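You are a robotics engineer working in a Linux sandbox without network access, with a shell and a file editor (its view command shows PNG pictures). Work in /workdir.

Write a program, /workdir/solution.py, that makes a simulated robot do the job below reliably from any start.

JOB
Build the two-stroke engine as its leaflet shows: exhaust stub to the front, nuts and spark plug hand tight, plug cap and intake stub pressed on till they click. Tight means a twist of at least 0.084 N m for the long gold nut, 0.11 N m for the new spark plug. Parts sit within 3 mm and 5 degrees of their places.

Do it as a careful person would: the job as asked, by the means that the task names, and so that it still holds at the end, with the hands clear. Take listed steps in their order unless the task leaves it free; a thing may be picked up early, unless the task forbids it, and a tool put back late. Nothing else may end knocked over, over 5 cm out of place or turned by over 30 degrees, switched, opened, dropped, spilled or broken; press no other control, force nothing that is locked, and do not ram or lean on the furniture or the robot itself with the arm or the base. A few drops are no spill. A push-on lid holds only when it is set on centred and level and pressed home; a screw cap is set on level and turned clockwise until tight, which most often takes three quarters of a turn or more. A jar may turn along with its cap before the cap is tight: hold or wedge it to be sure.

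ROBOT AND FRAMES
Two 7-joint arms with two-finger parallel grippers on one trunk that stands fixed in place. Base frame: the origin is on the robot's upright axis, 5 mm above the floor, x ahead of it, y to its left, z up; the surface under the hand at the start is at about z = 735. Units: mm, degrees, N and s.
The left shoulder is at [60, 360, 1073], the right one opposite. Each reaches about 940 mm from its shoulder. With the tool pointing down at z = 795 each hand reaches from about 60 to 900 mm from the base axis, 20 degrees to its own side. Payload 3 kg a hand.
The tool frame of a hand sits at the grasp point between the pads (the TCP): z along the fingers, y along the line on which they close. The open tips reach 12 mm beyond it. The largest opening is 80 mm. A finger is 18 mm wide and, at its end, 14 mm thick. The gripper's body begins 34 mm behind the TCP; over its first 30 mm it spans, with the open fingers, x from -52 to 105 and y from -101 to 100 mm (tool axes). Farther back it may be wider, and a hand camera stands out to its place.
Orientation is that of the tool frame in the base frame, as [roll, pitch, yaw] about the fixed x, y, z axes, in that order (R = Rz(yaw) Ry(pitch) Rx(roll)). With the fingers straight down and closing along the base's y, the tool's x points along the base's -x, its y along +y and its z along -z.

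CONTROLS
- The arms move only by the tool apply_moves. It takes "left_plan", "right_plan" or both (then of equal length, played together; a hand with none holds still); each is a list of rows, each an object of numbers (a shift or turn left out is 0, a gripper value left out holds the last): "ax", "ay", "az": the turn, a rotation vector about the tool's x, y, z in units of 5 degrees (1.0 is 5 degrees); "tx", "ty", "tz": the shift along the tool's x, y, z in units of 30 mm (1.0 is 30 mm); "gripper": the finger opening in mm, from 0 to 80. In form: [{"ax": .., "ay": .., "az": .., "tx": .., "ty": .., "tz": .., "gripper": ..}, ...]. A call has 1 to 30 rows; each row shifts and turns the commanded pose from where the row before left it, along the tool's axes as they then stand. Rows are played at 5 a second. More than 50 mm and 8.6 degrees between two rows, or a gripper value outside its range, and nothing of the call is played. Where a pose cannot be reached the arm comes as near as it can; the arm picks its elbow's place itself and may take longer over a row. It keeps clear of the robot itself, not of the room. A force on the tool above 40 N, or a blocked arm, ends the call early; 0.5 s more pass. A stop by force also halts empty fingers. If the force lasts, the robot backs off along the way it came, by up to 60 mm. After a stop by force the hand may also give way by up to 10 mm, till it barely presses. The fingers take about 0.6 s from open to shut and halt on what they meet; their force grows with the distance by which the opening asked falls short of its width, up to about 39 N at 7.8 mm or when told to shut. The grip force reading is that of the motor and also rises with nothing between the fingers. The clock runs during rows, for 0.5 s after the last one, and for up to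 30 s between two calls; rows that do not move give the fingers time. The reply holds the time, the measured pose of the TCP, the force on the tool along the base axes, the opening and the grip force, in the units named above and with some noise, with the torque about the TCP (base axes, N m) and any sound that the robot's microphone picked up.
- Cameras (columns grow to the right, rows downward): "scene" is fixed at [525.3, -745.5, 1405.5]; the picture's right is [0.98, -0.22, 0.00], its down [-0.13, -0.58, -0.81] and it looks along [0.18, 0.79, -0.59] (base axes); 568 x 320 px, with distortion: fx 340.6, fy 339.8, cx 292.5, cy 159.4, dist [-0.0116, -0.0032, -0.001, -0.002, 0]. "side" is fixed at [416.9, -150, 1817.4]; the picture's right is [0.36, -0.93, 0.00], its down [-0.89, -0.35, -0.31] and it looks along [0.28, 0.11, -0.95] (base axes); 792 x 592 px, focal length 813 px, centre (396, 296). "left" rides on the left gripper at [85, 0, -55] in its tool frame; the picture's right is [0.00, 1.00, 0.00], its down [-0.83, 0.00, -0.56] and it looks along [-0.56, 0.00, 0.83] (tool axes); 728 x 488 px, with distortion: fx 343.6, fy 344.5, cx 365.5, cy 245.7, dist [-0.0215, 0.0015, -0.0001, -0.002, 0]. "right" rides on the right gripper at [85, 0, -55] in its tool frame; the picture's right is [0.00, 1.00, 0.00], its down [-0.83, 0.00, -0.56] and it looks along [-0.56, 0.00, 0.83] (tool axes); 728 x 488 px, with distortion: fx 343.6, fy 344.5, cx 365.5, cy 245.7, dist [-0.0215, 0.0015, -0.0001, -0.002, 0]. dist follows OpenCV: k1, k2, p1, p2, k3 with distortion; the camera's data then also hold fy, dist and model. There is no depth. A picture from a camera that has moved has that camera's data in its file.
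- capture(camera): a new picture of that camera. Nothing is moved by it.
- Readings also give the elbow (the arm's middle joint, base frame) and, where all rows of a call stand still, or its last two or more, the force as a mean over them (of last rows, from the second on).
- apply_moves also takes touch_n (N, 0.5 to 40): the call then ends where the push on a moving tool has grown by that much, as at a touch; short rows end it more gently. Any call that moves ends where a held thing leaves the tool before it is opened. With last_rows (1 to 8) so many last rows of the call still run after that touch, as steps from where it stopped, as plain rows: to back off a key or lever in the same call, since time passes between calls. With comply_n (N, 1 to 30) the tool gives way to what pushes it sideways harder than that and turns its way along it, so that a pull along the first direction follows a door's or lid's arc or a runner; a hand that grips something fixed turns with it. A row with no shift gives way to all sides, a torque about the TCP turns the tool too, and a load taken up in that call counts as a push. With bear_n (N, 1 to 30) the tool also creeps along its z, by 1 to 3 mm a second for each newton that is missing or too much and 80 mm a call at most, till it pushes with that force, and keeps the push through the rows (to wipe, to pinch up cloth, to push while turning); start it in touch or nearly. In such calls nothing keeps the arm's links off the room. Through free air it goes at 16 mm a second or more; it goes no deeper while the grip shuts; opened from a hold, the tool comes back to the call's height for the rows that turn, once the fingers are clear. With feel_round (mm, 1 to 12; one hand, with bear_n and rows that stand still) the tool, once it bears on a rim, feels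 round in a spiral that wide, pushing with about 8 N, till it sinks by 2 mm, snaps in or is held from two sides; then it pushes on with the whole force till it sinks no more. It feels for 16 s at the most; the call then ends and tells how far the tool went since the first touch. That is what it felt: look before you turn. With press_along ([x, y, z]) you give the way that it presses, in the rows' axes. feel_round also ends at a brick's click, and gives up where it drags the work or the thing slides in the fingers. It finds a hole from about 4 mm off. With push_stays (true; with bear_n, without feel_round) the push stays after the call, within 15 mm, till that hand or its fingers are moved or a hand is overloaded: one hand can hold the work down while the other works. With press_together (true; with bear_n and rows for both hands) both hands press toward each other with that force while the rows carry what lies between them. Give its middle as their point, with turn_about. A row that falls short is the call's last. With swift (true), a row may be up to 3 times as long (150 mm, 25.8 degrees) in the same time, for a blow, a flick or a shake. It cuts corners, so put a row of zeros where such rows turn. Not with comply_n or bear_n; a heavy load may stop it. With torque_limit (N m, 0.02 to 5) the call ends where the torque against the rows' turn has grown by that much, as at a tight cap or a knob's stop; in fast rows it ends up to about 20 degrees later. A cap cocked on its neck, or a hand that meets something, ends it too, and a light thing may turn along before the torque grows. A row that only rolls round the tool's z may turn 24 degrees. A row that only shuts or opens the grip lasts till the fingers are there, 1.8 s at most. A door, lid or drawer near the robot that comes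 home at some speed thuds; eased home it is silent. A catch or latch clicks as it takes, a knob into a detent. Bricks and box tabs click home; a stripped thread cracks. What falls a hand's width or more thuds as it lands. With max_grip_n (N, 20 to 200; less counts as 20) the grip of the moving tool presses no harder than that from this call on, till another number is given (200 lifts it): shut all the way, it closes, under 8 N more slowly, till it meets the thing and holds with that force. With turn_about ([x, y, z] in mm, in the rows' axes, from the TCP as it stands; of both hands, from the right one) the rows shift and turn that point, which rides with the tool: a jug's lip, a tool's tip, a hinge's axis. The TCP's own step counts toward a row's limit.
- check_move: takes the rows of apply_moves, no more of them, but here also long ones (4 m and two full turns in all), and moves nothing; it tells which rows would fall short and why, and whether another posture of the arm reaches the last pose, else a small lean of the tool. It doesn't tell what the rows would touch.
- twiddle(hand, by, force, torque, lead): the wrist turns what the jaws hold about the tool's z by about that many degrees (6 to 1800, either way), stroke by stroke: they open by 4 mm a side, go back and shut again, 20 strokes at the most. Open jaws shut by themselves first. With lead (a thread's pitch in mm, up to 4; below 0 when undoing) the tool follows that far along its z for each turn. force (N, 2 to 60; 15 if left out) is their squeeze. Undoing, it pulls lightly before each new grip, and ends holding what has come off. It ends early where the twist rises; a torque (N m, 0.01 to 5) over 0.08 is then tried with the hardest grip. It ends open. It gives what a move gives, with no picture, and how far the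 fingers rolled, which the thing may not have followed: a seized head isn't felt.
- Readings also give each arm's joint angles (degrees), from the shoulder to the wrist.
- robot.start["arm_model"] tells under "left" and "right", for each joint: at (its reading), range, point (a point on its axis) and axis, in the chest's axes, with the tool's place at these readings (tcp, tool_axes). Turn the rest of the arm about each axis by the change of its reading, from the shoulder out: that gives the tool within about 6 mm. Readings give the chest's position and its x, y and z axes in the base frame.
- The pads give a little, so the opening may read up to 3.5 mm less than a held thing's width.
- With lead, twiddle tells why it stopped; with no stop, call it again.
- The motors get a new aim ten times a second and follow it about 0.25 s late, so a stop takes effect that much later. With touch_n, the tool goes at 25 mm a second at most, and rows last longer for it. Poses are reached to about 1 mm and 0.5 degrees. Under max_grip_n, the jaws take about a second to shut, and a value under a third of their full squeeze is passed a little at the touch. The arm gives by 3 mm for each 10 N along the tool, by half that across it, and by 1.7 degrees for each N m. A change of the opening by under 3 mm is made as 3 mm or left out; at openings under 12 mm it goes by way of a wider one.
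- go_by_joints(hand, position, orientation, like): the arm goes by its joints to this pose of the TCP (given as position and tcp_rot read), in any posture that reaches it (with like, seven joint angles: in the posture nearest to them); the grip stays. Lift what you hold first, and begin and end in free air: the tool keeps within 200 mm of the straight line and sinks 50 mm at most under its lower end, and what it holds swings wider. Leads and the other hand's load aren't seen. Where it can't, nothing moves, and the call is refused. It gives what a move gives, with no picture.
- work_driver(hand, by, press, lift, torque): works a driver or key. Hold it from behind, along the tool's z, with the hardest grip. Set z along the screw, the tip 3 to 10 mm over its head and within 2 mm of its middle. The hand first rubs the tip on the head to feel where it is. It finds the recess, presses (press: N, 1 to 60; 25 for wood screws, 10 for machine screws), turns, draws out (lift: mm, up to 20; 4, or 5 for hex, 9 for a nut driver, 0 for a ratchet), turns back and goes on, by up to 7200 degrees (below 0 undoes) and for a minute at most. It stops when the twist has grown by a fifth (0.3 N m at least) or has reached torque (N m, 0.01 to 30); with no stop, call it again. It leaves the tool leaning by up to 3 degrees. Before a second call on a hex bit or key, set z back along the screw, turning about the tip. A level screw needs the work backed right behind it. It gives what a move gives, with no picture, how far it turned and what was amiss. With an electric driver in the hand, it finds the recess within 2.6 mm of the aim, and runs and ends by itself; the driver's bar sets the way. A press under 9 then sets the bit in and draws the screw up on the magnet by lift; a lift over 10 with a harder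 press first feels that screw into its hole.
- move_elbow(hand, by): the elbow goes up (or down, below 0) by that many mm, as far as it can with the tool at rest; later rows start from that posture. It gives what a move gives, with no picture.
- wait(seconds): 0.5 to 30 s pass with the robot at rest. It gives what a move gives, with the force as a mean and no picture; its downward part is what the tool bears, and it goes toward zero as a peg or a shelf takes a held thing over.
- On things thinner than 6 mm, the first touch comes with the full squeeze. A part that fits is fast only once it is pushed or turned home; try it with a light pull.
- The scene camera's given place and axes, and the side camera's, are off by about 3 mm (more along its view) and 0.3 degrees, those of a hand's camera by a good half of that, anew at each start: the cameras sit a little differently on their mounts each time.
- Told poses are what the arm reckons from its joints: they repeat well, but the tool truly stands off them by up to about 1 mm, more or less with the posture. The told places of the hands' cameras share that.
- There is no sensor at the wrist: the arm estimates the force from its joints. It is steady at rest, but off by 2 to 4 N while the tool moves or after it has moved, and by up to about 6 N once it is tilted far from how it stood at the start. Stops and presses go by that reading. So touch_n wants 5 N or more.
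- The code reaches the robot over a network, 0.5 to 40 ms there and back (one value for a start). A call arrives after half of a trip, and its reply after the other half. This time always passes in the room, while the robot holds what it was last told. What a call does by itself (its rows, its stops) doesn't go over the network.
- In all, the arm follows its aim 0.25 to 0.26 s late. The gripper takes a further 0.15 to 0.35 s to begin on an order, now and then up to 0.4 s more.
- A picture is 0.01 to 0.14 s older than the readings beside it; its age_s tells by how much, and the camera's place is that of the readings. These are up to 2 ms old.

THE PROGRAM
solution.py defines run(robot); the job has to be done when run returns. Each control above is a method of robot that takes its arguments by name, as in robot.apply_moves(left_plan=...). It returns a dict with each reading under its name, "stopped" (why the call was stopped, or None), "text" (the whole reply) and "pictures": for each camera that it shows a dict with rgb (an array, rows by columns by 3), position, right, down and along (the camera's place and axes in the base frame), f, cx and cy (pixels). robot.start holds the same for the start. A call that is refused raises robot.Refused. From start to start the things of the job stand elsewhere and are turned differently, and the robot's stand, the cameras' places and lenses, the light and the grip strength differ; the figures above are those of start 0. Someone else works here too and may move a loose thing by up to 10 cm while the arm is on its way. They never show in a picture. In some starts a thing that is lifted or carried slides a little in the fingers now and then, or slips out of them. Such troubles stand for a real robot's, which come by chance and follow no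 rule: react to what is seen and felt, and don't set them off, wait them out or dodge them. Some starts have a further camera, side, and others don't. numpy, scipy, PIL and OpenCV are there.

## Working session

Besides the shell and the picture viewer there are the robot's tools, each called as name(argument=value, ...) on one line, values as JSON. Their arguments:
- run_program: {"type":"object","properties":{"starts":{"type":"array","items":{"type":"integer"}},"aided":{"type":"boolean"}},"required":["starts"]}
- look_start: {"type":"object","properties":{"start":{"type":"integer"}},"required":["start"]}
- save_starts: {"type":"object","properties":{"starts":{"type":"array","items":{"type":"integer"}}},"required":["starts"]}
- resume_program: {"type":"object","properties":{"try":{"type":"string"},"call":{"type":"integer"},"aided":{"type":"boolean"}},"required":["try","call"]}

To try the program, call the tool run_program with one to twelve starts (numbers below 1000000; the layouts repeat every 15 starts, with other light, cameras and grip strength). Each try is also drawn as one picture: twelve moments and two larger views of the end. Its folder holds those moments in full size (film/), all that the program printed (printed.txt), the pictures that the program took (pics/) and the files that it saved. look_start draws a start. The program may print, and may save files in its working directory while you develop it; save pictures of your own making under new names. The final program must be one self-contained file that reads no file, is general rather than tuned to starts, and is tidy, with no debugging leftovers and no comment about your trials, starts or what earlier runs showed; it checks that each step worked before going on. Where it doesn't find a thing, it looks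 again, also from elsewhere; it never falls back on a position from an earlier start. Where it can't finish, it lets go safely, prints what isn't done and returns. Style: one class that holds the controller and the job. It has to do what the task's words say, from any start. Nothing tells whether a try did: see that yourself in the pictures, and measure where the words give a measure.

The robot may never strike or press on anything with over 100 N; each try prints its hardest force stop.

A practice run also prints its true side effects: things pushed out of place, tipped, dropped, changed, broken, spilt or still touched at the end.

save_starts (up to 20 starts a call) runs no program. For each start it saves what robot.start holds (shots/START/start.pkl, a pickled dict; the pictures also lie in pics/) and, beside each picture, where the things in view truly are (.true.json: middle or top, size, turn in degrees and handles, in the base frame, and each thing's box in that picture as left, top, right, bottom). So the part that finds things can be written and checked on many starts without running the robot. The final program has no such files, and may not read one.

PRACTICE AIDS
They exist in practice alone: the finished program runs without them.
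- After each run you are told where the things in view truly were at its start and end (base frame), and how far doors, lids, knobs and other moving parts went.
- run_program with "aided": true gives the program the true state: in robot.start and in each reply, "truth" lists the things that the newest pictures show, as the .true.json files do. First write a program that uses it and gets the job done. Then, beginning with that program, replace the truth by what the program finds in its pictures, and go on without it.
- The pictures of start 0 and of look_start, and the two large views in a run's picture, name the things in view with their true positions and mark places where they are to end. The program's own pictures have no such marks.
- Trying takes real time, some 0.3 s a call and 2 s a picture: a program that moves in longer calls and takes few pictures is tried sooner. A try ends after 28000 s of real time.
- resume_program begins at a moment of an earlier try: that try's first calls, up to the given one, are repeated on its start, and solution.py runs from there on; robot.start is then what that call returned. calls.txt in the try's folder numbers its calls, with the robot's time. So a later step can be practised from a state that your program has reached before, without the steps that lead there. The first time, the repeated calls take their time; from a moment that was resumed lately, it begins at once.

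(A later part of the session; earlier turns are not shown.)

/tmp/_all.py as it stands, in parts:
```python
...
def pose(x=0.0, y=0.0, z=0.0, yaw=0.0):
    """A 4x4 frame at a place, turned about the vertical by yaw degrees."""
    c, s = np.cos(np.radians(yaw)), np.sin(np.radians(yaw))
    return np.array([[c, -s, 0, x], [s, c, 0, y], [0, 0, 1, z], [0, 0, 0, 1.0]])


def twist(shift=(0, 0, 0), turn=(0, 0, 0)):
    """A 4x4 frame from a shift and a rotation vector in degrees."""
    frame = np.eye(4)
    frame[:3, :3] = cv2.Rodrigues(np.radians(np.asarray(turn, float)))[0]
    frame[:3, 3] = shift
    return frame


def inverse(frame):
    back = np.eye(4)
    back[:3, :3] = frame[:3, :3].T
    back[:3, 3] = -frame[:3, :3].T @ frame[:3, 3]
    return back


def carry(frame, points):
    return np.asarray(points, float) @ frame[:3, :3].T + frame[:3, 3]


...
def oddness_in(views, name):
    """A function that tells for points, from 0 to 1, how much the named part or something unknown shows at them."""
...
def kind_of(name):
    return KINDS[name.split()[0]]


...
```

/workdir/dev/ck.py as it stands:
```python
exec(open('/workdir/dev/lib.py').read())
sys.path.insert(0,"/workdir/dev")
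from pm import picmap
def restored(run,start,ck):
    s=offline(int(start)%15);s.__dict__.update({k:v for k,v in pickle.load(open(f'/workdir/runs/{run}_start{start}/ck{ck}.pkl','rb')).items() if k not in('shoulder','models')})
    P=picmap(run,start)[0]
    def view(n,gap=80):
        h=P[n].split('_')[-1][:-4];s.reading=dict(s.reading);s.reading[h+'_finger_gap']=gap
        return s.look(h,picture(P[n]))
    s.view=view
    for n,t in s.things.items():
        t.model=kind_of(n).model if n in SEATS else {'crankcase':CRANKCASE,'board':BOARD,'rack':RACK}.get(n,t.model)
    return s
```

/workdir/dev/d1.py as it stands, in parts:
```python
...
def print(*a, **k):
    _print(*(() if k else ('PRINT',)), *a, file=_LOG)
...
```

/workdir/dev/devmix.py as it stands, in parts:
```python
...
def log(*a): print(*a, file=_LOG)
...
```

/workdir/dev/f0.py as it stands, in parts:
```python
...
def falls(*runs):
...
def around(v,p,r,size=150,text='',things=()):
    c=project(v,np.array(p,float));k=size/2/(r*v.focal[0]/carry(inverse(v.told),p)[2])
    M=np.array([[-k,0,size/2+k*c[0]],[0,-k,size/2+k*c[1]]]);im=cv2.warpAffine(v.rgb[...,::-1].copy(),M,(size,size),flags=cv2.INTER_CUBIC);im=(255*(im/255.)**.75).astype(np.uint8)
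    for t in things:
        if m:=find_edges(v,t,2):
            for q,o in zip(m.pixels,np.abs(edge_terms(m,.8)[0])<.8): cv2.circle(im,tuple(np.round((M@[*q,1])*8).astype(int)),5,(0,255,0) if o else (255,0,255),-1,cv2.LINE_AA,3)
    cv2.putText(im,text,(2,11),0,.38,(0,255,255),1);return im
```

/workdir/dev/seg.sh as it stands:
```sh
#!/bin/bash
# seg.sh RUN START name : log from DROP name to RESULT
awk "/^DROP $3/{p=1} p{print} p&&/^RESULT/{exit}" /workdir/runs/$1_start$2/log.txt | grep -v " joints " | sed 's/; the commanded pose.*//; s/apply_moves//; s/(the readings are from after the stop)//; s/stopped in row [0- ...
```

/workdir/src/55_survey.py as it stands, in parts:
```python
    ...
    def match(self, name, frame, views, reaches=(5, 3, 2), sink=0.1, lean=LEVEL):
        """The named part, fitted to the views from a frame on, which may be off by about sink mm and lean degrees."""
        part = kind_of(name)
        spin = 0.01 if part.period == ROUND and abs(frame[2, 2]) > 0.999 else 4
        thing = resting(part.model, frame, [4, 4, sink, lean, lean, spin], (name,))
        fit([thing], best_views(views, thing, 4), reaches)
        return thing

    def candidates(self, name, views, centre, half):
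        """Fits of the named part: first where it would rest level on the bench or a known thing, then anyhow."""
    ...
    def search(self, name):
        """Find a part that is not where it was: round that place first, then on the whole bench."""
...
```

```bash
cd /workdir; for i in 0 3 4 7 8 9 11; do echo "== $i"; grep -aE "^PLAN|^DROP|passed its limit|CHECKPOINT" runs/030_start$i/log.txt | grep -a -B1 "passed its" | grep -v "^--" | sed 's/; the commanded pose.*//; s/apply_moves//; s/(the readings are from after the stop)//; s/stopped in row//; s/([a-z]* hand): the force on the tool passed its limit//; s/  */ /g; s/.press_along.*\]}//' | awk '/^ #/{n++; if(n>1) next} !/^ #/{n=0} {print}' | cut -c1-130 | head -14; done
```

```text
== 0
CHECKPOINT search stub call 340 clock 622.0
 #378 left {'max_grip_n': 200} p[783.0, 155.8, 756.4] F[1.5, -1.0, -0.3] gap 9.4/39.0 1 at 40 N 
== 3
PLAN head left c10 det1 tilt 12 grip 12 w34 yaw -179 turn 60 span 694 open 44 0s
 #588 left {} p[537.2, 10.5, 794.4] F[0.0, 2.5, 0.0] gap 33.8/44.4 2 at 40 N 
== 4
PLAN washer 3 right c19 det1 tilt 1 grip 1 w16.5 yaw -176 turn -90 span 539 open 44 CRAMPED swivel 11 5s
 #605 right {} p[499.3, 185.0, 781.0] F[1.9, 1.8, -0.2] gap 14.7/37.8 6 at 42 N 
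PLAN cap right c16 det2 tilt 20 grip 90 w45.5 yaw -90 turn 21 span 630 open 56 13s
 #819 right {'bear_n': 9, 'press_along': [0.337095258423082, -0.024644825784930158, 0.9411479263700824], 'feel_round': 3} p[537.8,
== 7
PLAN green left c11 det1 tilt 0 grip 0 w64 yaw -166 turn 58 span 403 open 76 0s
 #271 left {'max_grip_n': 20} p[533.0, 364.8, 747.6] F[-1.7, -1.2, 3.9] gap 42.8/0.2 1 at 51 N 
PLAN head left c12 det1 tilt 35 grip 35 w34 yaw 170 turn 37 span 680 open 44 0s
 #798 left {} p[522.1, 41.3, 766.6] F[-1.4, 1.6, 1.5] gap 34.0/28.2 2 at 41 N 
PLAN head left c8 det1 tilt 17 grip 12 w34 yaw -150 turn 44 span 357 open 44 0s
 #912 left {} p[520.2, 40.9, 766.7] F[-0.7, 1.7, 2.6] gap 33.8/27.9 2 at 42 N 
PLAN head left c8 det1 tilt 12 grip 12 w34 yaw 150 turn 32 span 359 open 44 0s
 #1042 left {} p[432.9, 330.0, 782.6] F[-0.8, -1.6, 2.1] gap 33.8/27.8 3 at 48 N 
== 8
PLAN stub right c16 det2 tilt 16 grip 90 w37 yaw -53 turn 36 span 696 open 47 22s
 #285 right {'max_grip_n': 200} p[733.3, 78.2, 784.4] F[1.5, 0.6, -0.5] gap 26.8/28.7 1 at 40 N 
== 9
PLAN stub right c15 det2 tilt 7 grip 90 w37 yaw -57 turn 75 span 609 open 47 14s
 #391 right {'max_grip_n': 200} p[764.9, -259.1, 786.7] F[1.1, -0.9, 2.1] gap 19.3/40.9 1 at 40 N 
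== 11
PLAN washer 3 right c16 det1 tilt 7 grip 7 w16.5 yaw 74 turn -107 span 408 open 32 CRAMPED swivel -16 5s
 #446 right {'max_grip_n': 200} p[514.5, -299.0, 762.0] F[0.3, -0.4, 1.2] gap 0.0/24.9 1 at 40 N 
PLAN reed right c13 det1 tilt 11 grip 45 w42 yaw 162 turn -62 span 582 open 54 0s
 #623 right {} p[525.4, -51.1, 790.7] F[1.8, 1.3, -0.1] gap 41.7/33.5 3 at 47 N 
PLAN head right c11 det1 tilt 12 grip 12 w34 yaw -178 turn -73 span 703 open 44 0s
 #806 right {} p[522.0, -283.7, 795.4] F[-0.6, 0.6, 0.3] gap 33.9/33.6 3 at 51 N 
```

```bash
cd /workdir/dev; export OMP_NUM_THREADS=1; cat > f5.py <<'EOF'
exec(open('/workdir/dev/f0.py').read())
run=sys.argv[1];ims=[];F=falls(run)
for d in sorted(glob.glob(f'/workdir/runs/{run}_start*')):
    st=d.split('start')[1]
    for l in open(d+'/log.txt'):
        if m:=re.match(r'CHECKPOINT search (.*) call (\d+)',l): ck=int(m[2])
        if (m:=re.match(r'RESULT fail (\w+)',l)) and re.search(sys.argv[2],l):
            f=[f for f in F if f.st==st and f.ck==ck][0];s=restored(run,st,ck);p=f.true[0] if f.true else f.found
            if p is None: print(f.id,'no truth');continue
            c=carry(inverse(s.things['crankcase'].frame),p)
            print(f.id,c.round(),f.true and f.true[2],None if f.found is None else (f.found-p).round(1))
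            for k in (f.close or f.far)[:2]: ims.append(around(s.view(k),p,kind_of(f.name).model.radius+30,125,f.id))
ims+=[ims[0]*0]*(-len(ims)%8)
cv2.imwrite('../view/a.png',np.vstack([np.hstack(ims[i:i+8]) for i in range(0,len(ims),8)]))
EOF
python3 f5.py 030 "no hand"
```

```text
green 30:0:278 [ -27. -139.    0.] 180 [0.1 0.1 0.6]
washer 30:13:68 [ 31. -78.   1.] 0 [-0.1 -0.8  0.3]
washer 30:14:107 [ 42. -74.   1.] 0 [-0.3  0.1  0.3]
copper 30:14:239 [-242.   14.    0.] 0 [ 1.1 -0.3  0.4]
washer 30:3:76 [ 28. -77.   2.] 0 [ 0.3 -0.4  0. ]
nut 30:3:477 [ 162. -209.    9.] 0 [-0.2  0.3  0.6]
dowel 30:4:526 [ 71. -42.  15.] 0 [-0.4  0.4  0. ]
reed 30:4:722 [146. 157.  16.] 180 [-0.5  0.9  0.8]
green 30:5:277 [-240. -130.    1.] 0 [-0.1 -0.6 -0.6]
nut 30:8:132 [ 75. -39.  15.] 90 [-0.  -0.  -0.1]
copper 30:8:223 [ -38. -117.   12.] 12 [ 0.4  0.2 -0.3]
```

View /workdir/view/a.png

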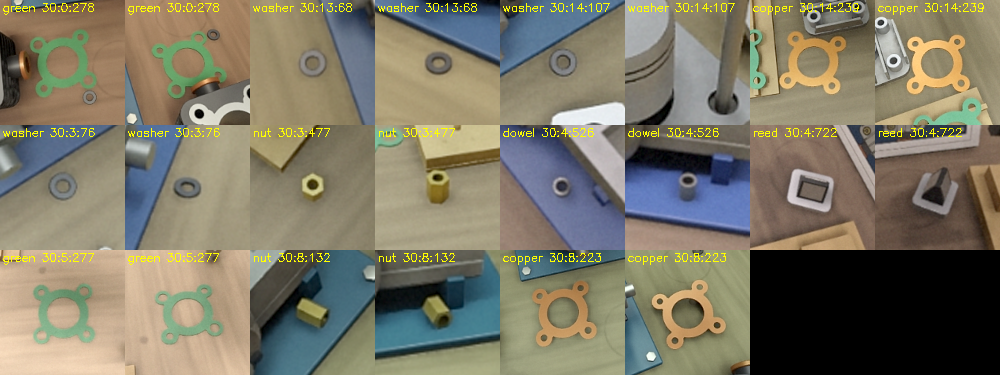

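```bash
cd /workdir; python3 - <<'EOF'
import re,glob,numpy as np
for d in sorted(glob.glob('runs/0[23][0-9]_start*')):
    if d[5:8]<'028': continue
    n=0;out=[];name=''
    for l in open(d+'/log.txt'):
        p=re.search(r' p\[(.*?)\]',l); p=p and np.array(eval(p[1]))
        if 'max_grip' in l:
            g=float(re.search(r'gap ([\d.]+)',l)[1]);p0=p;n+=g>3
        if 'left the tool' in l and 'gap 0.0' in l: out.append(f'w{g:.0f}:{np.hypot(*(p-p0)[:2]):.0f}/{(p-p0)[2]:.0f}')
    if out: print(d[5:],n,' '.join(out))
EOF
```

```text
028_start0 22 w34:171/182 w13:1/32 w11:145/112 w11:1/32 w11:74/134
028_start11 28 w10:65/189 w15:167/185 w11:0/32 w21:0/32
029_start1 8 w34:118/228
029_start2 11 w35:0/32
029_start6 10 w15:171/168
030_start0 19 w9:0/33
030_start1 25 w10:149/216
030_start14 24 w10:109/81
030_start6 26 w10:238/132 w10:94/150 w21:1/32
```

```bash
cd /workdir/dev; export OMP_NUM_THREADS=1; python3 f5.py 030 "not found"
```

```text
stub 30:0:340 no truth
dowel 30:1:500 [455.   1.   4.] 90 None
reed 30:1:664 [ 151. -181.   75.] 1 [ 80.2  22.5 -58.2]
barrel 30:1:758 [ 76. 115.  30.] 0 [ 9.9 27.8  1.2]
copper 30:13:274 [-201.  124.    0.] 0 None
dowel 30:13:423 [ 72. -95.   4.] 90 None
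reed 30:13:832 [ 26. -72.  13.] 40 [ 5.7 -3.4 11.1]
plug 30:14:184 [161. -81.  13.] 78 None
dowel 30:14:402 [  88. -162.    4.] 90 None
washer 30:3:441 [  83. -126.    3.] 171 [56.4 48.2 -0.9]
cap 30:3:502 no truth
head 30:3:628 [ -42. -116.   33.] 30 None
washer 30:4:626 [-100. -184.   14.] 0 [-114.4 -121.1   -6.1]
barrel 30:6:848 [-61. 217.  49.] 90 None
reed 30:8:514 [ 215. -193.   76.] 1 [ -6.   50.  -59.1]
barrel 30:8:666 [-179. -123.   32.] 0 [ 29.7 -18.2  -0.6]
green 30:9:302 [-266. -125.   11.] 16 [162.9  50.6   6.2]
dowel 30:9:476 [ 127. -124.    4.] 90 [ 123.6 -123.    16.6]
barrel 30:9:539 [-37.  19. 163.] 26 None
```

View /workdir/view/a.png

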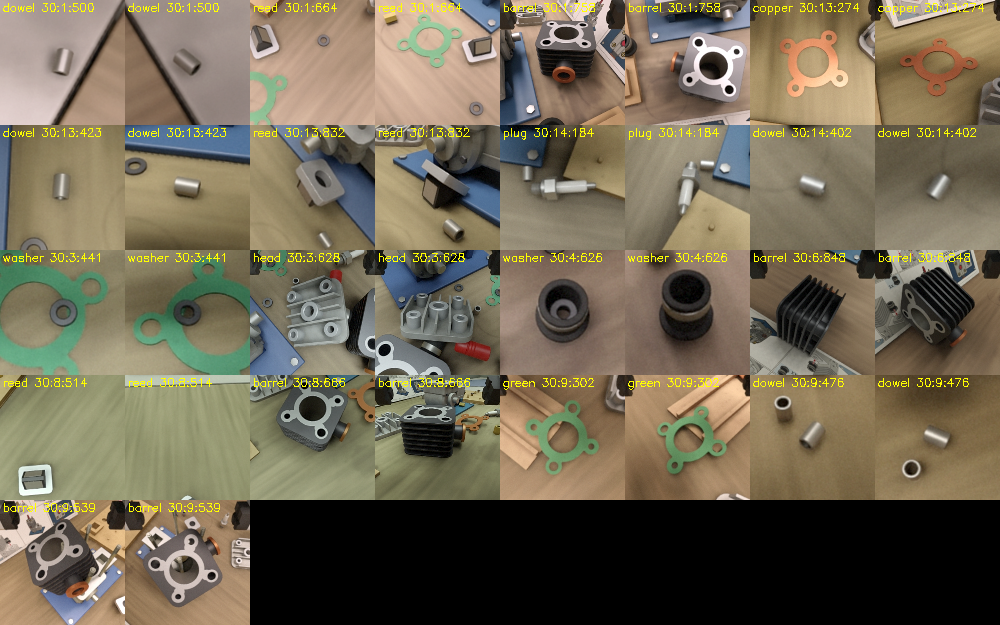

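```bash
cd /workdir/dev; export OMP_NUM_THREADS=1; cat > f6.py <<'EOF'
exec(open('/workdir/dev/f0.py').read())
from multiprocessing import Pool
def job(f):
    s=restored(f.run,f.st,f.ck);V=[s.view(k) for k in f.far];p=np.array(f.true[0]);pl=s.missing[f.name]
    C=sorted(s.candidates(f.name,V,pl[:2],(170,170)),key=lambda t:-t.score)
    o=oddness_in(V,f.name)(p+np.random.normal(0,2,(50,3))).mean()
    return f'{f.id} off{(p-pl)[:2].round()} odd{o:.2f} '+' '.join(f'{t.score:.2f}/{t.seen}@{norm(carry(t.frame,t.model.middle)-p):.0f}' for t in C[:6]),[around(v,p,kind_of(f.name).model.radius+50,110,f.id) for v in V]
with Pool(2) as P: R=P.map(job,[f for f in falls('030') if re.search(sys.argv[1],f.id)],1)
ims=sum([r[1] for r in R],[]);[print(r[0]) for r in R];ims+=[ims[0]*0]*(-len(ims)%9)
cv2.imwrite('../view/a.png',np.vstack([np.hstack(ims[i:i+9]) for i in range(0,len(ims),9)]))
EOF
python3 f6.py "13:423|14:402|9:476|1:758|8:666|13:274|9:302|14:184"; for x in "13 dowel" "14 dowel" "9 dowel" "1 barrel" "8 barrel" "9 green"; do ./seg.sh 030 $x | grep -E "spot|FALLEN" | sed 's/found.*//' | cut -c1-120; done
```

```text
barrel 30:1:758 off[52.  1.] odd0.61 0.92/1689@30 0.84/1689@30 0.34/291@254
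copper 30:13:274 off[389. 416.] odd0.15 0.83/351@706 0.34/483@599
dowel 30:13:423 off[-55.   6.] odd0.86 0.53/90@205 0.50/313@43 0.50/251@113 0.49/304@44 0.49/310@45 0.48/317@231
plug 30:14:184 off[ 56. -32.] odd0.87 0.40/870@3 0.37/797@84 0.37/169@165 0.25/484@213 0.24/836@170 0.23/828@169
dowel 30:14:402 off[ 22. -46.] odd0.69 0.55/206@96 0.55/212@97 0.45/316@4 0.41/99@221 0.40/313@1 0.38/308@47
barrel 30:8:666 off[-44.  67.] odd0.78 0.97/1683@35 0.89/1683@35
green 30:9:302 off[-31.  -5.] odd0.09 0.92/957@1 0.70/957@171 0.64/957@171
dowel 30:9:476 off[-12.  -6.] odd0.86 0.61/31@247 0.60/317@170 0.55/305@146 0.53/315@174 0.50/309@146 0.47/318@174
 spot #460 dowel 1 False
FALLEN dowel 1 from [609.77 -33.01 980.22] true [([555.0, -27.0, 753.0], 165.0, 90)] 
 spot #384 dowel 1 [555.51 67.75 742.81] yaw -0.00 tilt 0.00 score 0.80 n 316
FALLEN dowel 1 from [585.76 93.66 974.23] true [([555.0, 68.0, 750.0], -124.0, 0), ([568.0, 37.0, 747.0], 113.0, 90)] 
 spot #436 dowel 1 False
FALLEN dowel 1 from [451.5 99. 838.8] true [([473.0, 53.0, 747.0], -142.0, 90), ([568.0, 37.0, 747.0], 113.0, 90)] 
 spot #494 dowel 1 [ 673.74 -257.3 763.3 ] yaw 8.23 tilt 13.46 score 0.64 n 168
FALLEN dowel 1 from [ 561.5 -127.17 980.73] true [([549.0, -133.0, 754.0], 136.0, 90)] 
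 spot #767 barrel [813.89 -20.21 731.17] yaw -14.21 tilt 0.02 score 0.84 n 1689
FALLEN barrel from [ 750.17 -56.98 1009.05] true [([802.0, -56.0, 761.0], -16.0, 0)] 
 spot #675 barrel [517.76 400.35 747.42] yaw -47.00 tilt 0.07 score 0.89 n 1683
FALLEN barrel from [ 525.66 345.93 1026.09] true [([482.0, 413.0, 779.0], -5.0, 0)] 
 spot #256 green [559.77 247.58 760.71] yaw 79.89 tilt 16.10 score 0.89 n 638
FALLEN green from [533.51 234.5 844.79] true [([559.0, 248.0, 761.0], -100.0, 16)] 
 spot #288 green [567.59 264.65 760.95] yaw 88.85 tilt 15.68 score 0.83 n 606
FALLEN green from [559.99 247.66 759.93] true [([567.0, 265.0, 761.0], -91.0, 16)] 
 spot #312 green [698.88 309.57 766.17] yaw -166.35 tilt 0.01 score 0.70 n 957
FALLEN green from [566.89 264.16 760.08] true [([536.0, 259.0, 761.0], -103.0, 16)] 
```

View /workdir/view/a.png

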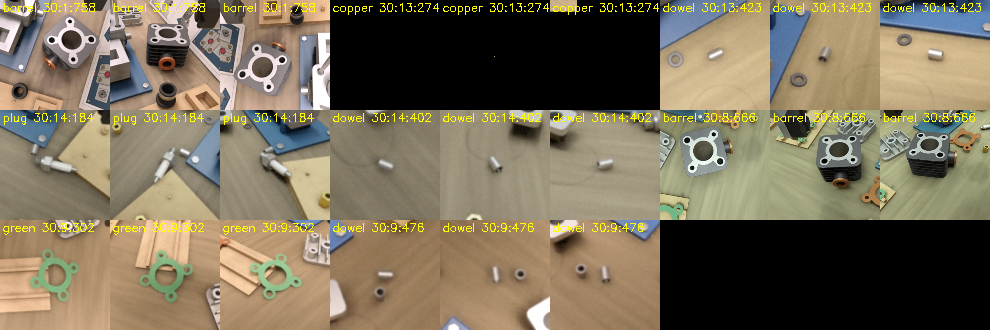

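```bash
cd /workdir/dev; export OMP_NUM_THREADS=1; cat > /tmp/a.py <<'EOF'
exec(open('/workdir/dev/f0.py').read())
ims=[]
for f in falls('030'):
  if re.search("13:423|14:402|9:476|1:500",f.id):
    s=restored(f.run,f.st,f.ck);p=np.array(f.true[0]);print(f.id,f.true,[n for n in s.missing])
    for k in (f.far if f.st!='1' else [])+f.close:
        v=s.view(k)
        t=max((s.match(f.name,pose(p[0]+dx,p[1]+dy,s.bench+5.4,y)@twist(turn=(0,90,0))@pose(z=-7.5),[v],(8,4,2)) for y in range(0,180,20) for dx in(-4,0,4) for dy in(-4,0,4)),key=merit_of)
        print('  ',k,(carry(t.frame,t.model.middle)-p).round(1),round(np.degrees(np.arctan2(t.frame[1,2],t.frame[0,2]))%180),f'{t.score:.2f}/{t.seen}')
        if k in f.close: ims.append(around(v,p,16,200,f.id,[t]))
cv2.imwrite('../view/a.png',np.vstack([np.hstack(ims[i:i+4]) for i in range(0,len(ims),4)]))
EOF
python3 /tmp/a.py; sed -n '/^def find_edges/,/^def best_views/p' ../src/30_vision.py | head -120
```

```text
dowel 30:1:500 ([756.0, -449.0, 735.0], 116.0, 90) ['stub', 'dowel 1']
   540 [-0.1 -0.2  1. ] 26 0.87/100
   543 [0.2 0.4 1. ] 27 0.82/106
dowel 30:13:423 ([555.0, -27.0, 753.0], 165.0, 90) ['copper', 'stub', 'dowel 1']
   426 [-1.1 -3.3  1.2] 141 0.64/102
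   429 [0.7 0.1 1.2] 73 0.65/106
   432 [-1.4  0.2  1.2] 85 0.68/106
   463 [ 0.9 -0.4  1.2] 74 0.83/103
   466 [0.  0.2 1.2] 74 0.82/95
dowel 30:14:402 ([473.0, 53.0, 747.0], -142.0, 90) ['dowel 2', 'plug', 'stub', 'dowel 1']
   406 [-2.2 -4.9  1.1] 177 0.55/96
   409 [-0.2 -3.6  1.1] 10 0.66/107
   412 [-1.9  0.4  1.1] 123 0.77/106
   439 [-1.1 -0.4  1.1] 140 0.63/101
   442 [0.6 0.4 1.2] 128 0.65/100
dowel 30:9:476 ([549.0, -133.0, 754.0], 136.0, 90) ['stub', 'dowel 1']
   479 [-1.1 -7.6  1.2] 38 0.57/101
   482 [7.2 0.4 1.2] 129 0.60/106
   485 [0.  0.1 1.2] 52 0.74/105
   497 [-0.3  1.   1.2] 46 0.69/105
   500 [0.8 0.6 1.2] 50 0.72/100
def find_edges(view, thing, reach):
    """For each visible edge point, the three strongest picture edges within reach pixels across it."""
    points, pixels, normals = visible_edges(view, thing)
    if len(points) < 6:
        return None
    steps = np.arange(-reach - 1.5, reach + 1.6, 0.5)
    across = pixels[:, None] + steps[:, None] * normals[:, None]
    along = np.c_[normals[:, 1], -normals[:, 0]][:, None]
    lanes = np.sqrt([sample(view.smooth, across + k * along) + 30 for k in (-1.0, 0.0, 1.0)])
    slope = 24 * np.sqrt(((lanes[:, :, 2:] - lanes[:, :, :-2]).mean(0) ** 2).mean(2))
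    askew = 12 * np.sqrt(((lanes[2] - lanes[0]) ** 2).mean(2))[:, 2:-2]
    before, middle, after = slope[:, :-2], slope[:, 1:-1], slope[:, 2:]
    peaks = np.where((middle > before) & (middle >= after) & (middle > np.maximum(EDGE_FLOOR, 1.7 * askew)), middle, 0)
    peaks[peaks < 0.35 * maximum_filter1d(peaks, 11, axis=1)] = 0
    exact = steps[2:-2] + 0.25 * (after - before) / np.maximum(2 * middle - before - after, 1e-6)
    best = np.argsort(-peaks, 1)[:, :3]
    strength = np.take_along_axis(peaks, best, 1)
    offsets = np.where(strength > 0, np.take_along_axis(exact, best, 1), 1e3)
    return Record(view=view, thing=thing, points=points, pixels=pixels, normals=normals,
                  offsets=offsets, trust=strength / (strength + 2 * EDGE_FLOOR))


def edge_terms(match, scale):
    """Misses in pixels, their weights, and their derivatives by the thing's pose and by the camera's mount."""
    to_camera = inverse(camera_of(match.view)) @ frame_in(match.view, match.thing)
    seen = carry(to_camera, match.points)
    moved = ((to_pixels(match.view, seen) - match.pixels) * match.normals).sum(1)
    misses = match.offsets - moved[:, None]
    weights = match.trust / (1 + (misses / scale) ** 2) ** 2
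    rows, choice = np.arange(len(seen)), weights.argmax(1)
    pull = match.normals * match.view.focal / seen[:, 2:]
    pull = np.c_[pull, -(pull * seen[:, :2]).sum(1) / seen[:, 2]]
    local = pull @ to_camera[:3, :3]
    return (misses[rows, choice], weights[rows, choice],
            np.c_[local, np.radians(np.cross(match.points, local))],
            -np.c_[pull, np.radians(np.cross(seen, pull))])


def fit(things, views, reaches=(6, 3, 2), mounts=()):
    """Slide the things (and the given camera mounts) till their edges lie on the pictures' edges.

    Each is drawn toward its `expected` frame within its `slack` (mm and degrees, along its `axes`).
    Sets each thing's `score`: the share of its visible edges that was found.
    """
    unknowns = list(things) + list(mounts)
    column = {id(item): 6 * i for i, item in enumerate(unknowns)}
    matches = []
    for reach in reaches:
        matches = [m for view in views for thing in things if (m := find_edges(view, thing, reach))]
        for scale in np.geomspace(reach * 0.8, max(0.8, reach * 0.3), 5):
            normal, right = np.zeros((6 * len(unknowns),) * 2), np.zeros(6 * len(unknowns))
            for match in matches:
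                misses, weights, by_thing, by_mount = edge_terms(match, scale)
                slots = column[id(match.thing)] + np.arange(6)
                for mount in (match.view.mount, match.view.sway):
                    if id(mount) in column:
                        slots = np.r_[slots, column[id(mount)] + np.arange(6)]
                        by_thing = np.c_[by_thing, by_mount]
                weighted = by_thing.T * weights / PIXEL_NOISE ** 2
                normal[np.ix_(slots, slots)] += weighted @ by_thing
                right[slots] += weighted @ misses
            for item in unknowns:
                slots = column[id(item)] + np.arange(6)
                off = inverse(item.axes) @ inverse(item.expected) @ item.frame @ item.axes
                turn, lever = item.axes[:3, :3].T, np.radians(np.cross(item.axes[:3, 3], np.eye(3)))
                change = np.block([[turn, turn @ lever], [0 * turn, turn]]) / item.slack[:, None]
                normal[np.ix_(slots, slots)] += change.T @ change
                right[slots] -= change.T @ (np.r_[off[:3, 3], rotvec(off)] / item.slack)
            steps = np.linalg.solve(normal, right).reshape(-1, 6)
            for item, step in zip(unknowns, steps):
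                item.frame = item.frame @ twist(step[:3], step[3:])
    for thing in things:
        found = [np.clip(2 - np.abs(edge_terms(m, 0.8)[0]) / 0.8, 0, 1) for m in matches if m.thing is thing]
        thing.seen = sum(map(len, found))
        thing.score = np.concatenate(found).mean() if found else 0.0


def colour_of(view, frame, radius, name):
    """The logarithms of the colour on a circle, a flat ring's thickness over a frame; NaN if that is hidden."""
    rim = outline(hole(AXIS, radius, 0), radius / 6)[0]
    points = carry(frame, np.c_[rim, np.full(len(rim), 2.2)])
    points = points[in_picture(view, project(view, points)) & ~blocked(view, points, [name])]
    if len(points) < 6:
        return np.full(3, np.nan)
    return np.log(np.median(sample(view.smooth, project(view, points)[None])[0], 0) + 8)


def odd_pixels(view, name):
    """How much each pixel stands out from the open surface that it lies on; NaN where other known things show."""
    surfaces = np.zeros(view.rgb.shape[:2], np.uint8)
    blocks = [(carry(frame, points), FLOORS.index(other) if i == 0 and other in FLOORS else None)
              for other, model, frame in view.blockers if other != name for i, points in enumerate(model.skins)]
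    for points, floor in sorted(blocks, key=lambda block: block[0][:, 2].max()):
        for value, some in [(255, points)] + [(floor, points[points[:, 2] > points[:, 2].max() - 1])] * bool(floor):
            cv2.fillConvexPoly(surfaces, cv2.convexHull(np.round(project(view, some)).astype(np.int32)), value)
    surfaces[cv2.morphologyEx(surfaces, cv2.MORPH_GRADIENT, np.ones((5, 5))) > 0] = 255
    colours, odd = np.log(view.smooth + 12), np.full(surfaces.shape, np.nan)
    for surface in (surfaces == value for value in np.unique(surfaces[surfaces < 255])):
        usual = overall = np.median(colours[surface], 0)
        for size in (121, 61, 61):
            change = colours - usual
            change = np.abs(change.mean(2)) / 0.45 + np.ptp(change, axis=2) / 0.2
            weights = surface / (1 + change ** 2)
            usual = ((cv2.blur(colours * weights[..., None], (size, size)) + 1e-4 * overall)
                     / (cv2.blur(weights, (size, size)) + 1e-4)[..., None])
        odd[surface] = np.clip(change[surface] - 0.5, 0, 1)
    return odd


def oddness_in(views, name):
    """A function that tells for points, from 0 to 1, how much the named part or something unknown shows at them."""
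    maps = [np.pad(odd_pixels(view, name), 1, constant_values=np.nan) for view in views]

    def oddness(points):
        pixels = [np.clip(project(view, points) + 1.5, 0, np.array(odd.shape[::-1]) - 1).astype(int)
                  for view, odd in zip(views, maps)]
        values = np.array([odd[at[..., 1], at[..., 0]] for odd, at in zip(maps, pixels)])
        return (np.nansum(values, 0) + 0.06) / (np.isfinite(values).sum(0) + 0.4)

    return oddness
```

View /workdir/view/a.png

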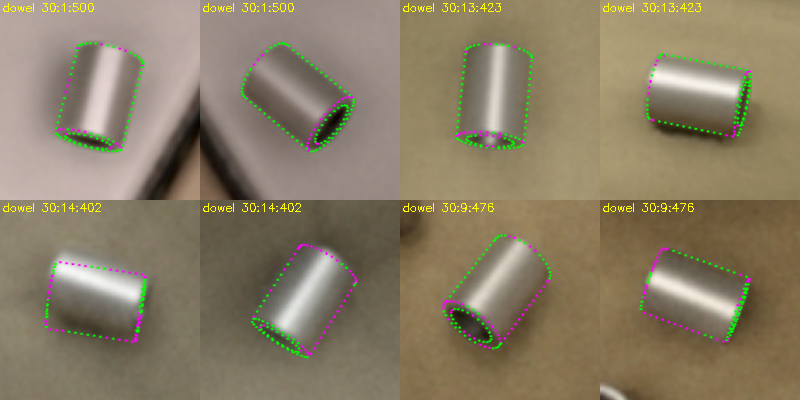

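```bash
cd /workdir; sed -n '/^def merit_of/,/^def frame_in/p' src/30_vision.py | head -24; cat dev/f1.py dev/f2.py; dev/seg.sh 030 9 green | grep -v "FALLEN\|CHECK\|spot" | cut -c1-140 | head -12; dev/seg.sh 030 5 reed | grep -v "FALLEN\|CHECK" | cut -c1-140 | head -8
```

```text
def merit_of(thing):
    return thing.score * thing.seen / (thing.seen + 30)


def best_apart(things, count):
    """So many of the best fits, each at a place of its own."""
    best = []
    for thing in sorted(things, key=merit_of, reverse=True):
        if all(norm(carry(thing.frame - other.frame, thing.model.middle)) > thing.model.radius / 2 for other in best):
            best.append(thing)
    return best[:count]


def best_views(views, thing, count):
    """The views that show a thing from nearest by and most from above."""
    middle, ranked = carry(thing.frame, thing.model.middle), []
    for view in views:
        ray = view.told[:3, 3] - middle
        before = middle + unit(ray) * (thing.model.radius + 3)
        if in_picture(view, project(view, middle), 12) and not blocked(view, before[None], thing.names)[0]:
            ranked.append((norm(ray) / (0.5 + unit(ray)[2]), view))
    return [view for _, view in sorted(ranked, key=lambda entry: entry[0])[:count]]


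# true frames of the fallen parts by brute force -> /tmp/falls.pkl
exec(open('/workdir/dev/f0.py').read())
from multiprocessing import Pool
def job(f):
    s=restored(f.run,f.st,f.ck);part=kind_of(f.name);f.frame=None
    if not f.true or f.true[0][2]<700: return f
    V=[s.view(c) for c in f.close+f.far];T=[];tilt=f.true[2];flat=tilt<3 or tilt>177
    for yaw,spin in product([0] if flat else range(0,360,15),[0] if part.period==ROUND else (0,20,40) if part.period==60 else range(0,part.period,8) if flat else [None]):
        fr=pose(*f.true[0],yaw)@twist(turn=(0,tilt,0))
        if spin is None: spin=min(range(360),key=lambda a:abs(wrap(yaw_of(fr@pose(yaw=a))-f.true[1])))
        t=resting(part.model,fr@pose(yaw=spin)@twist(-part.model.middle),[1,1,1,2,2,3],(f.name,));v=best_views(V,t,3);fit([t],v,(6,3,2));T.append(t)
    t=max(T,key=lambda t:t.score*t.seen/(t.seen+30));f.score=t.score
    if t.score>.42: f.frame=t.frame
    return f
with Pool(2) as p: F=p.map(job,falls(*sys.argv[1:]),2)
pickle.dump(F,open('/tmp/falls.pkl','wb'));print([(f.id,round(f.score,2)) for f in F if hasattr(f,'score') and f.score<.6])
exec(open('/workdir/dev/f0.py').read())
from multiprocessing import Pool
def job(f):
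    s=restored(f.run,f.st,f.ck);part=kind_of(f.name);V=[s.view(c) for c in f.far];t0=time.time();mid=carry(f.frame,part.model.middle)
    tt=resting(part.model,f.frame,[1,1,1,1,1,1],(f.name,));v=best_views(V,tt,4);fit([tt],v,(3,2))
    if not v: return '',True
    T=sorted(s.candidates(f.name,V,s.missing[f.name][:2],np.maximum(200,np.abs(mid-s.missing[f.name])[:2]+20)),key=lambda t:-merit_of(t))
    d=[norm(carry(t.frame,part.model.middle)-mid) for t in T];k=[i for i,x in enumerate(d) if x<max(6,part.model.radius/3)];w=[t for t,x in zip(T,d) if x>part.model.radius]
    r=f'{f.id} z{mid[2]-s.bench:.0f} t{f.true[2]} d{np.abs(mid-s.missing[f.name])[:2].max():.0f} true {tt.score:.2f}/{len(v)}v'+(f' rank {k[0]} {T[k[0]].score:.2f}' if k else ' MISS')+(f' false {w[0].score:.2f}' if w else '')
    pickle.dump([(t.frame,t.score,t.seen) for t in best_apart(T,4)],open('/tmp/top_'+f.id,'wb'))
    return r+f' {time.time()-t0:.0f}s',bool(k and k[0]==0 and T[0].score>.7)
F=[f for f in pickle.load(open('/tmp/falls.pkl','rb')) if f.frame is not None and re.search(sys.argv[1],f.id)]
with Pool(2) as p: R=p.map(job,F,1)
print(len(R),sum(o for r,o in R))
for r,o in sorted(R):
    if not o: print(r)
DROP green [-264.36 -95.53 95. ] r[ 143.25 -108.88 -0.09]
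PLAN green left c12 det1 tilt 8 grip 20 w64 yaw 168 turn 55 span 448 open 76 CRAMPED swivel 3 14s
 at [559.99 247.66 759.93] yaw -100.00 tilt 15.51 score 0.90 n 1276 turn err 5.9
 #269 left {'max_grip_n': 20} p[559.9, 246.0, 772.9] F[0.5, 1.9, 4.2] gap 15.7/18.9 
 LOSE #272 green [559.99 247.66 759.93] [([567.0, 265.0, 761.0], -91.0, 16), ([707.0, 311.0, 766.0], -76.0, 0)]
PRINT The green base gasket: the fingers did not close on it.
PLAN green left c13 det1 tilt 12 grip 7 w64 yaw 94 turn 22 span 442 open 79 CRAMPED swivel -13 10s
 at [566.89 264.16 760.08] yaw -91.27 tilt 15.51 score 0.89 n 1204 turn err -7.3
 #299 left {'max_grip_n': 20} p[567.6, 264.0, 777.0] F[1.8, 1.8, 12.4] gap 10.9/18.7 
 LOSE #302 green [566.89 264.16 760.08] [([536.0, 259.0, 761.0], -103.0, 16), ([699.0, 310.0, 766.0], -76.0, 0)]
PRINT The green base gasket: the fingers did not close on it.
CLOSE #318
```

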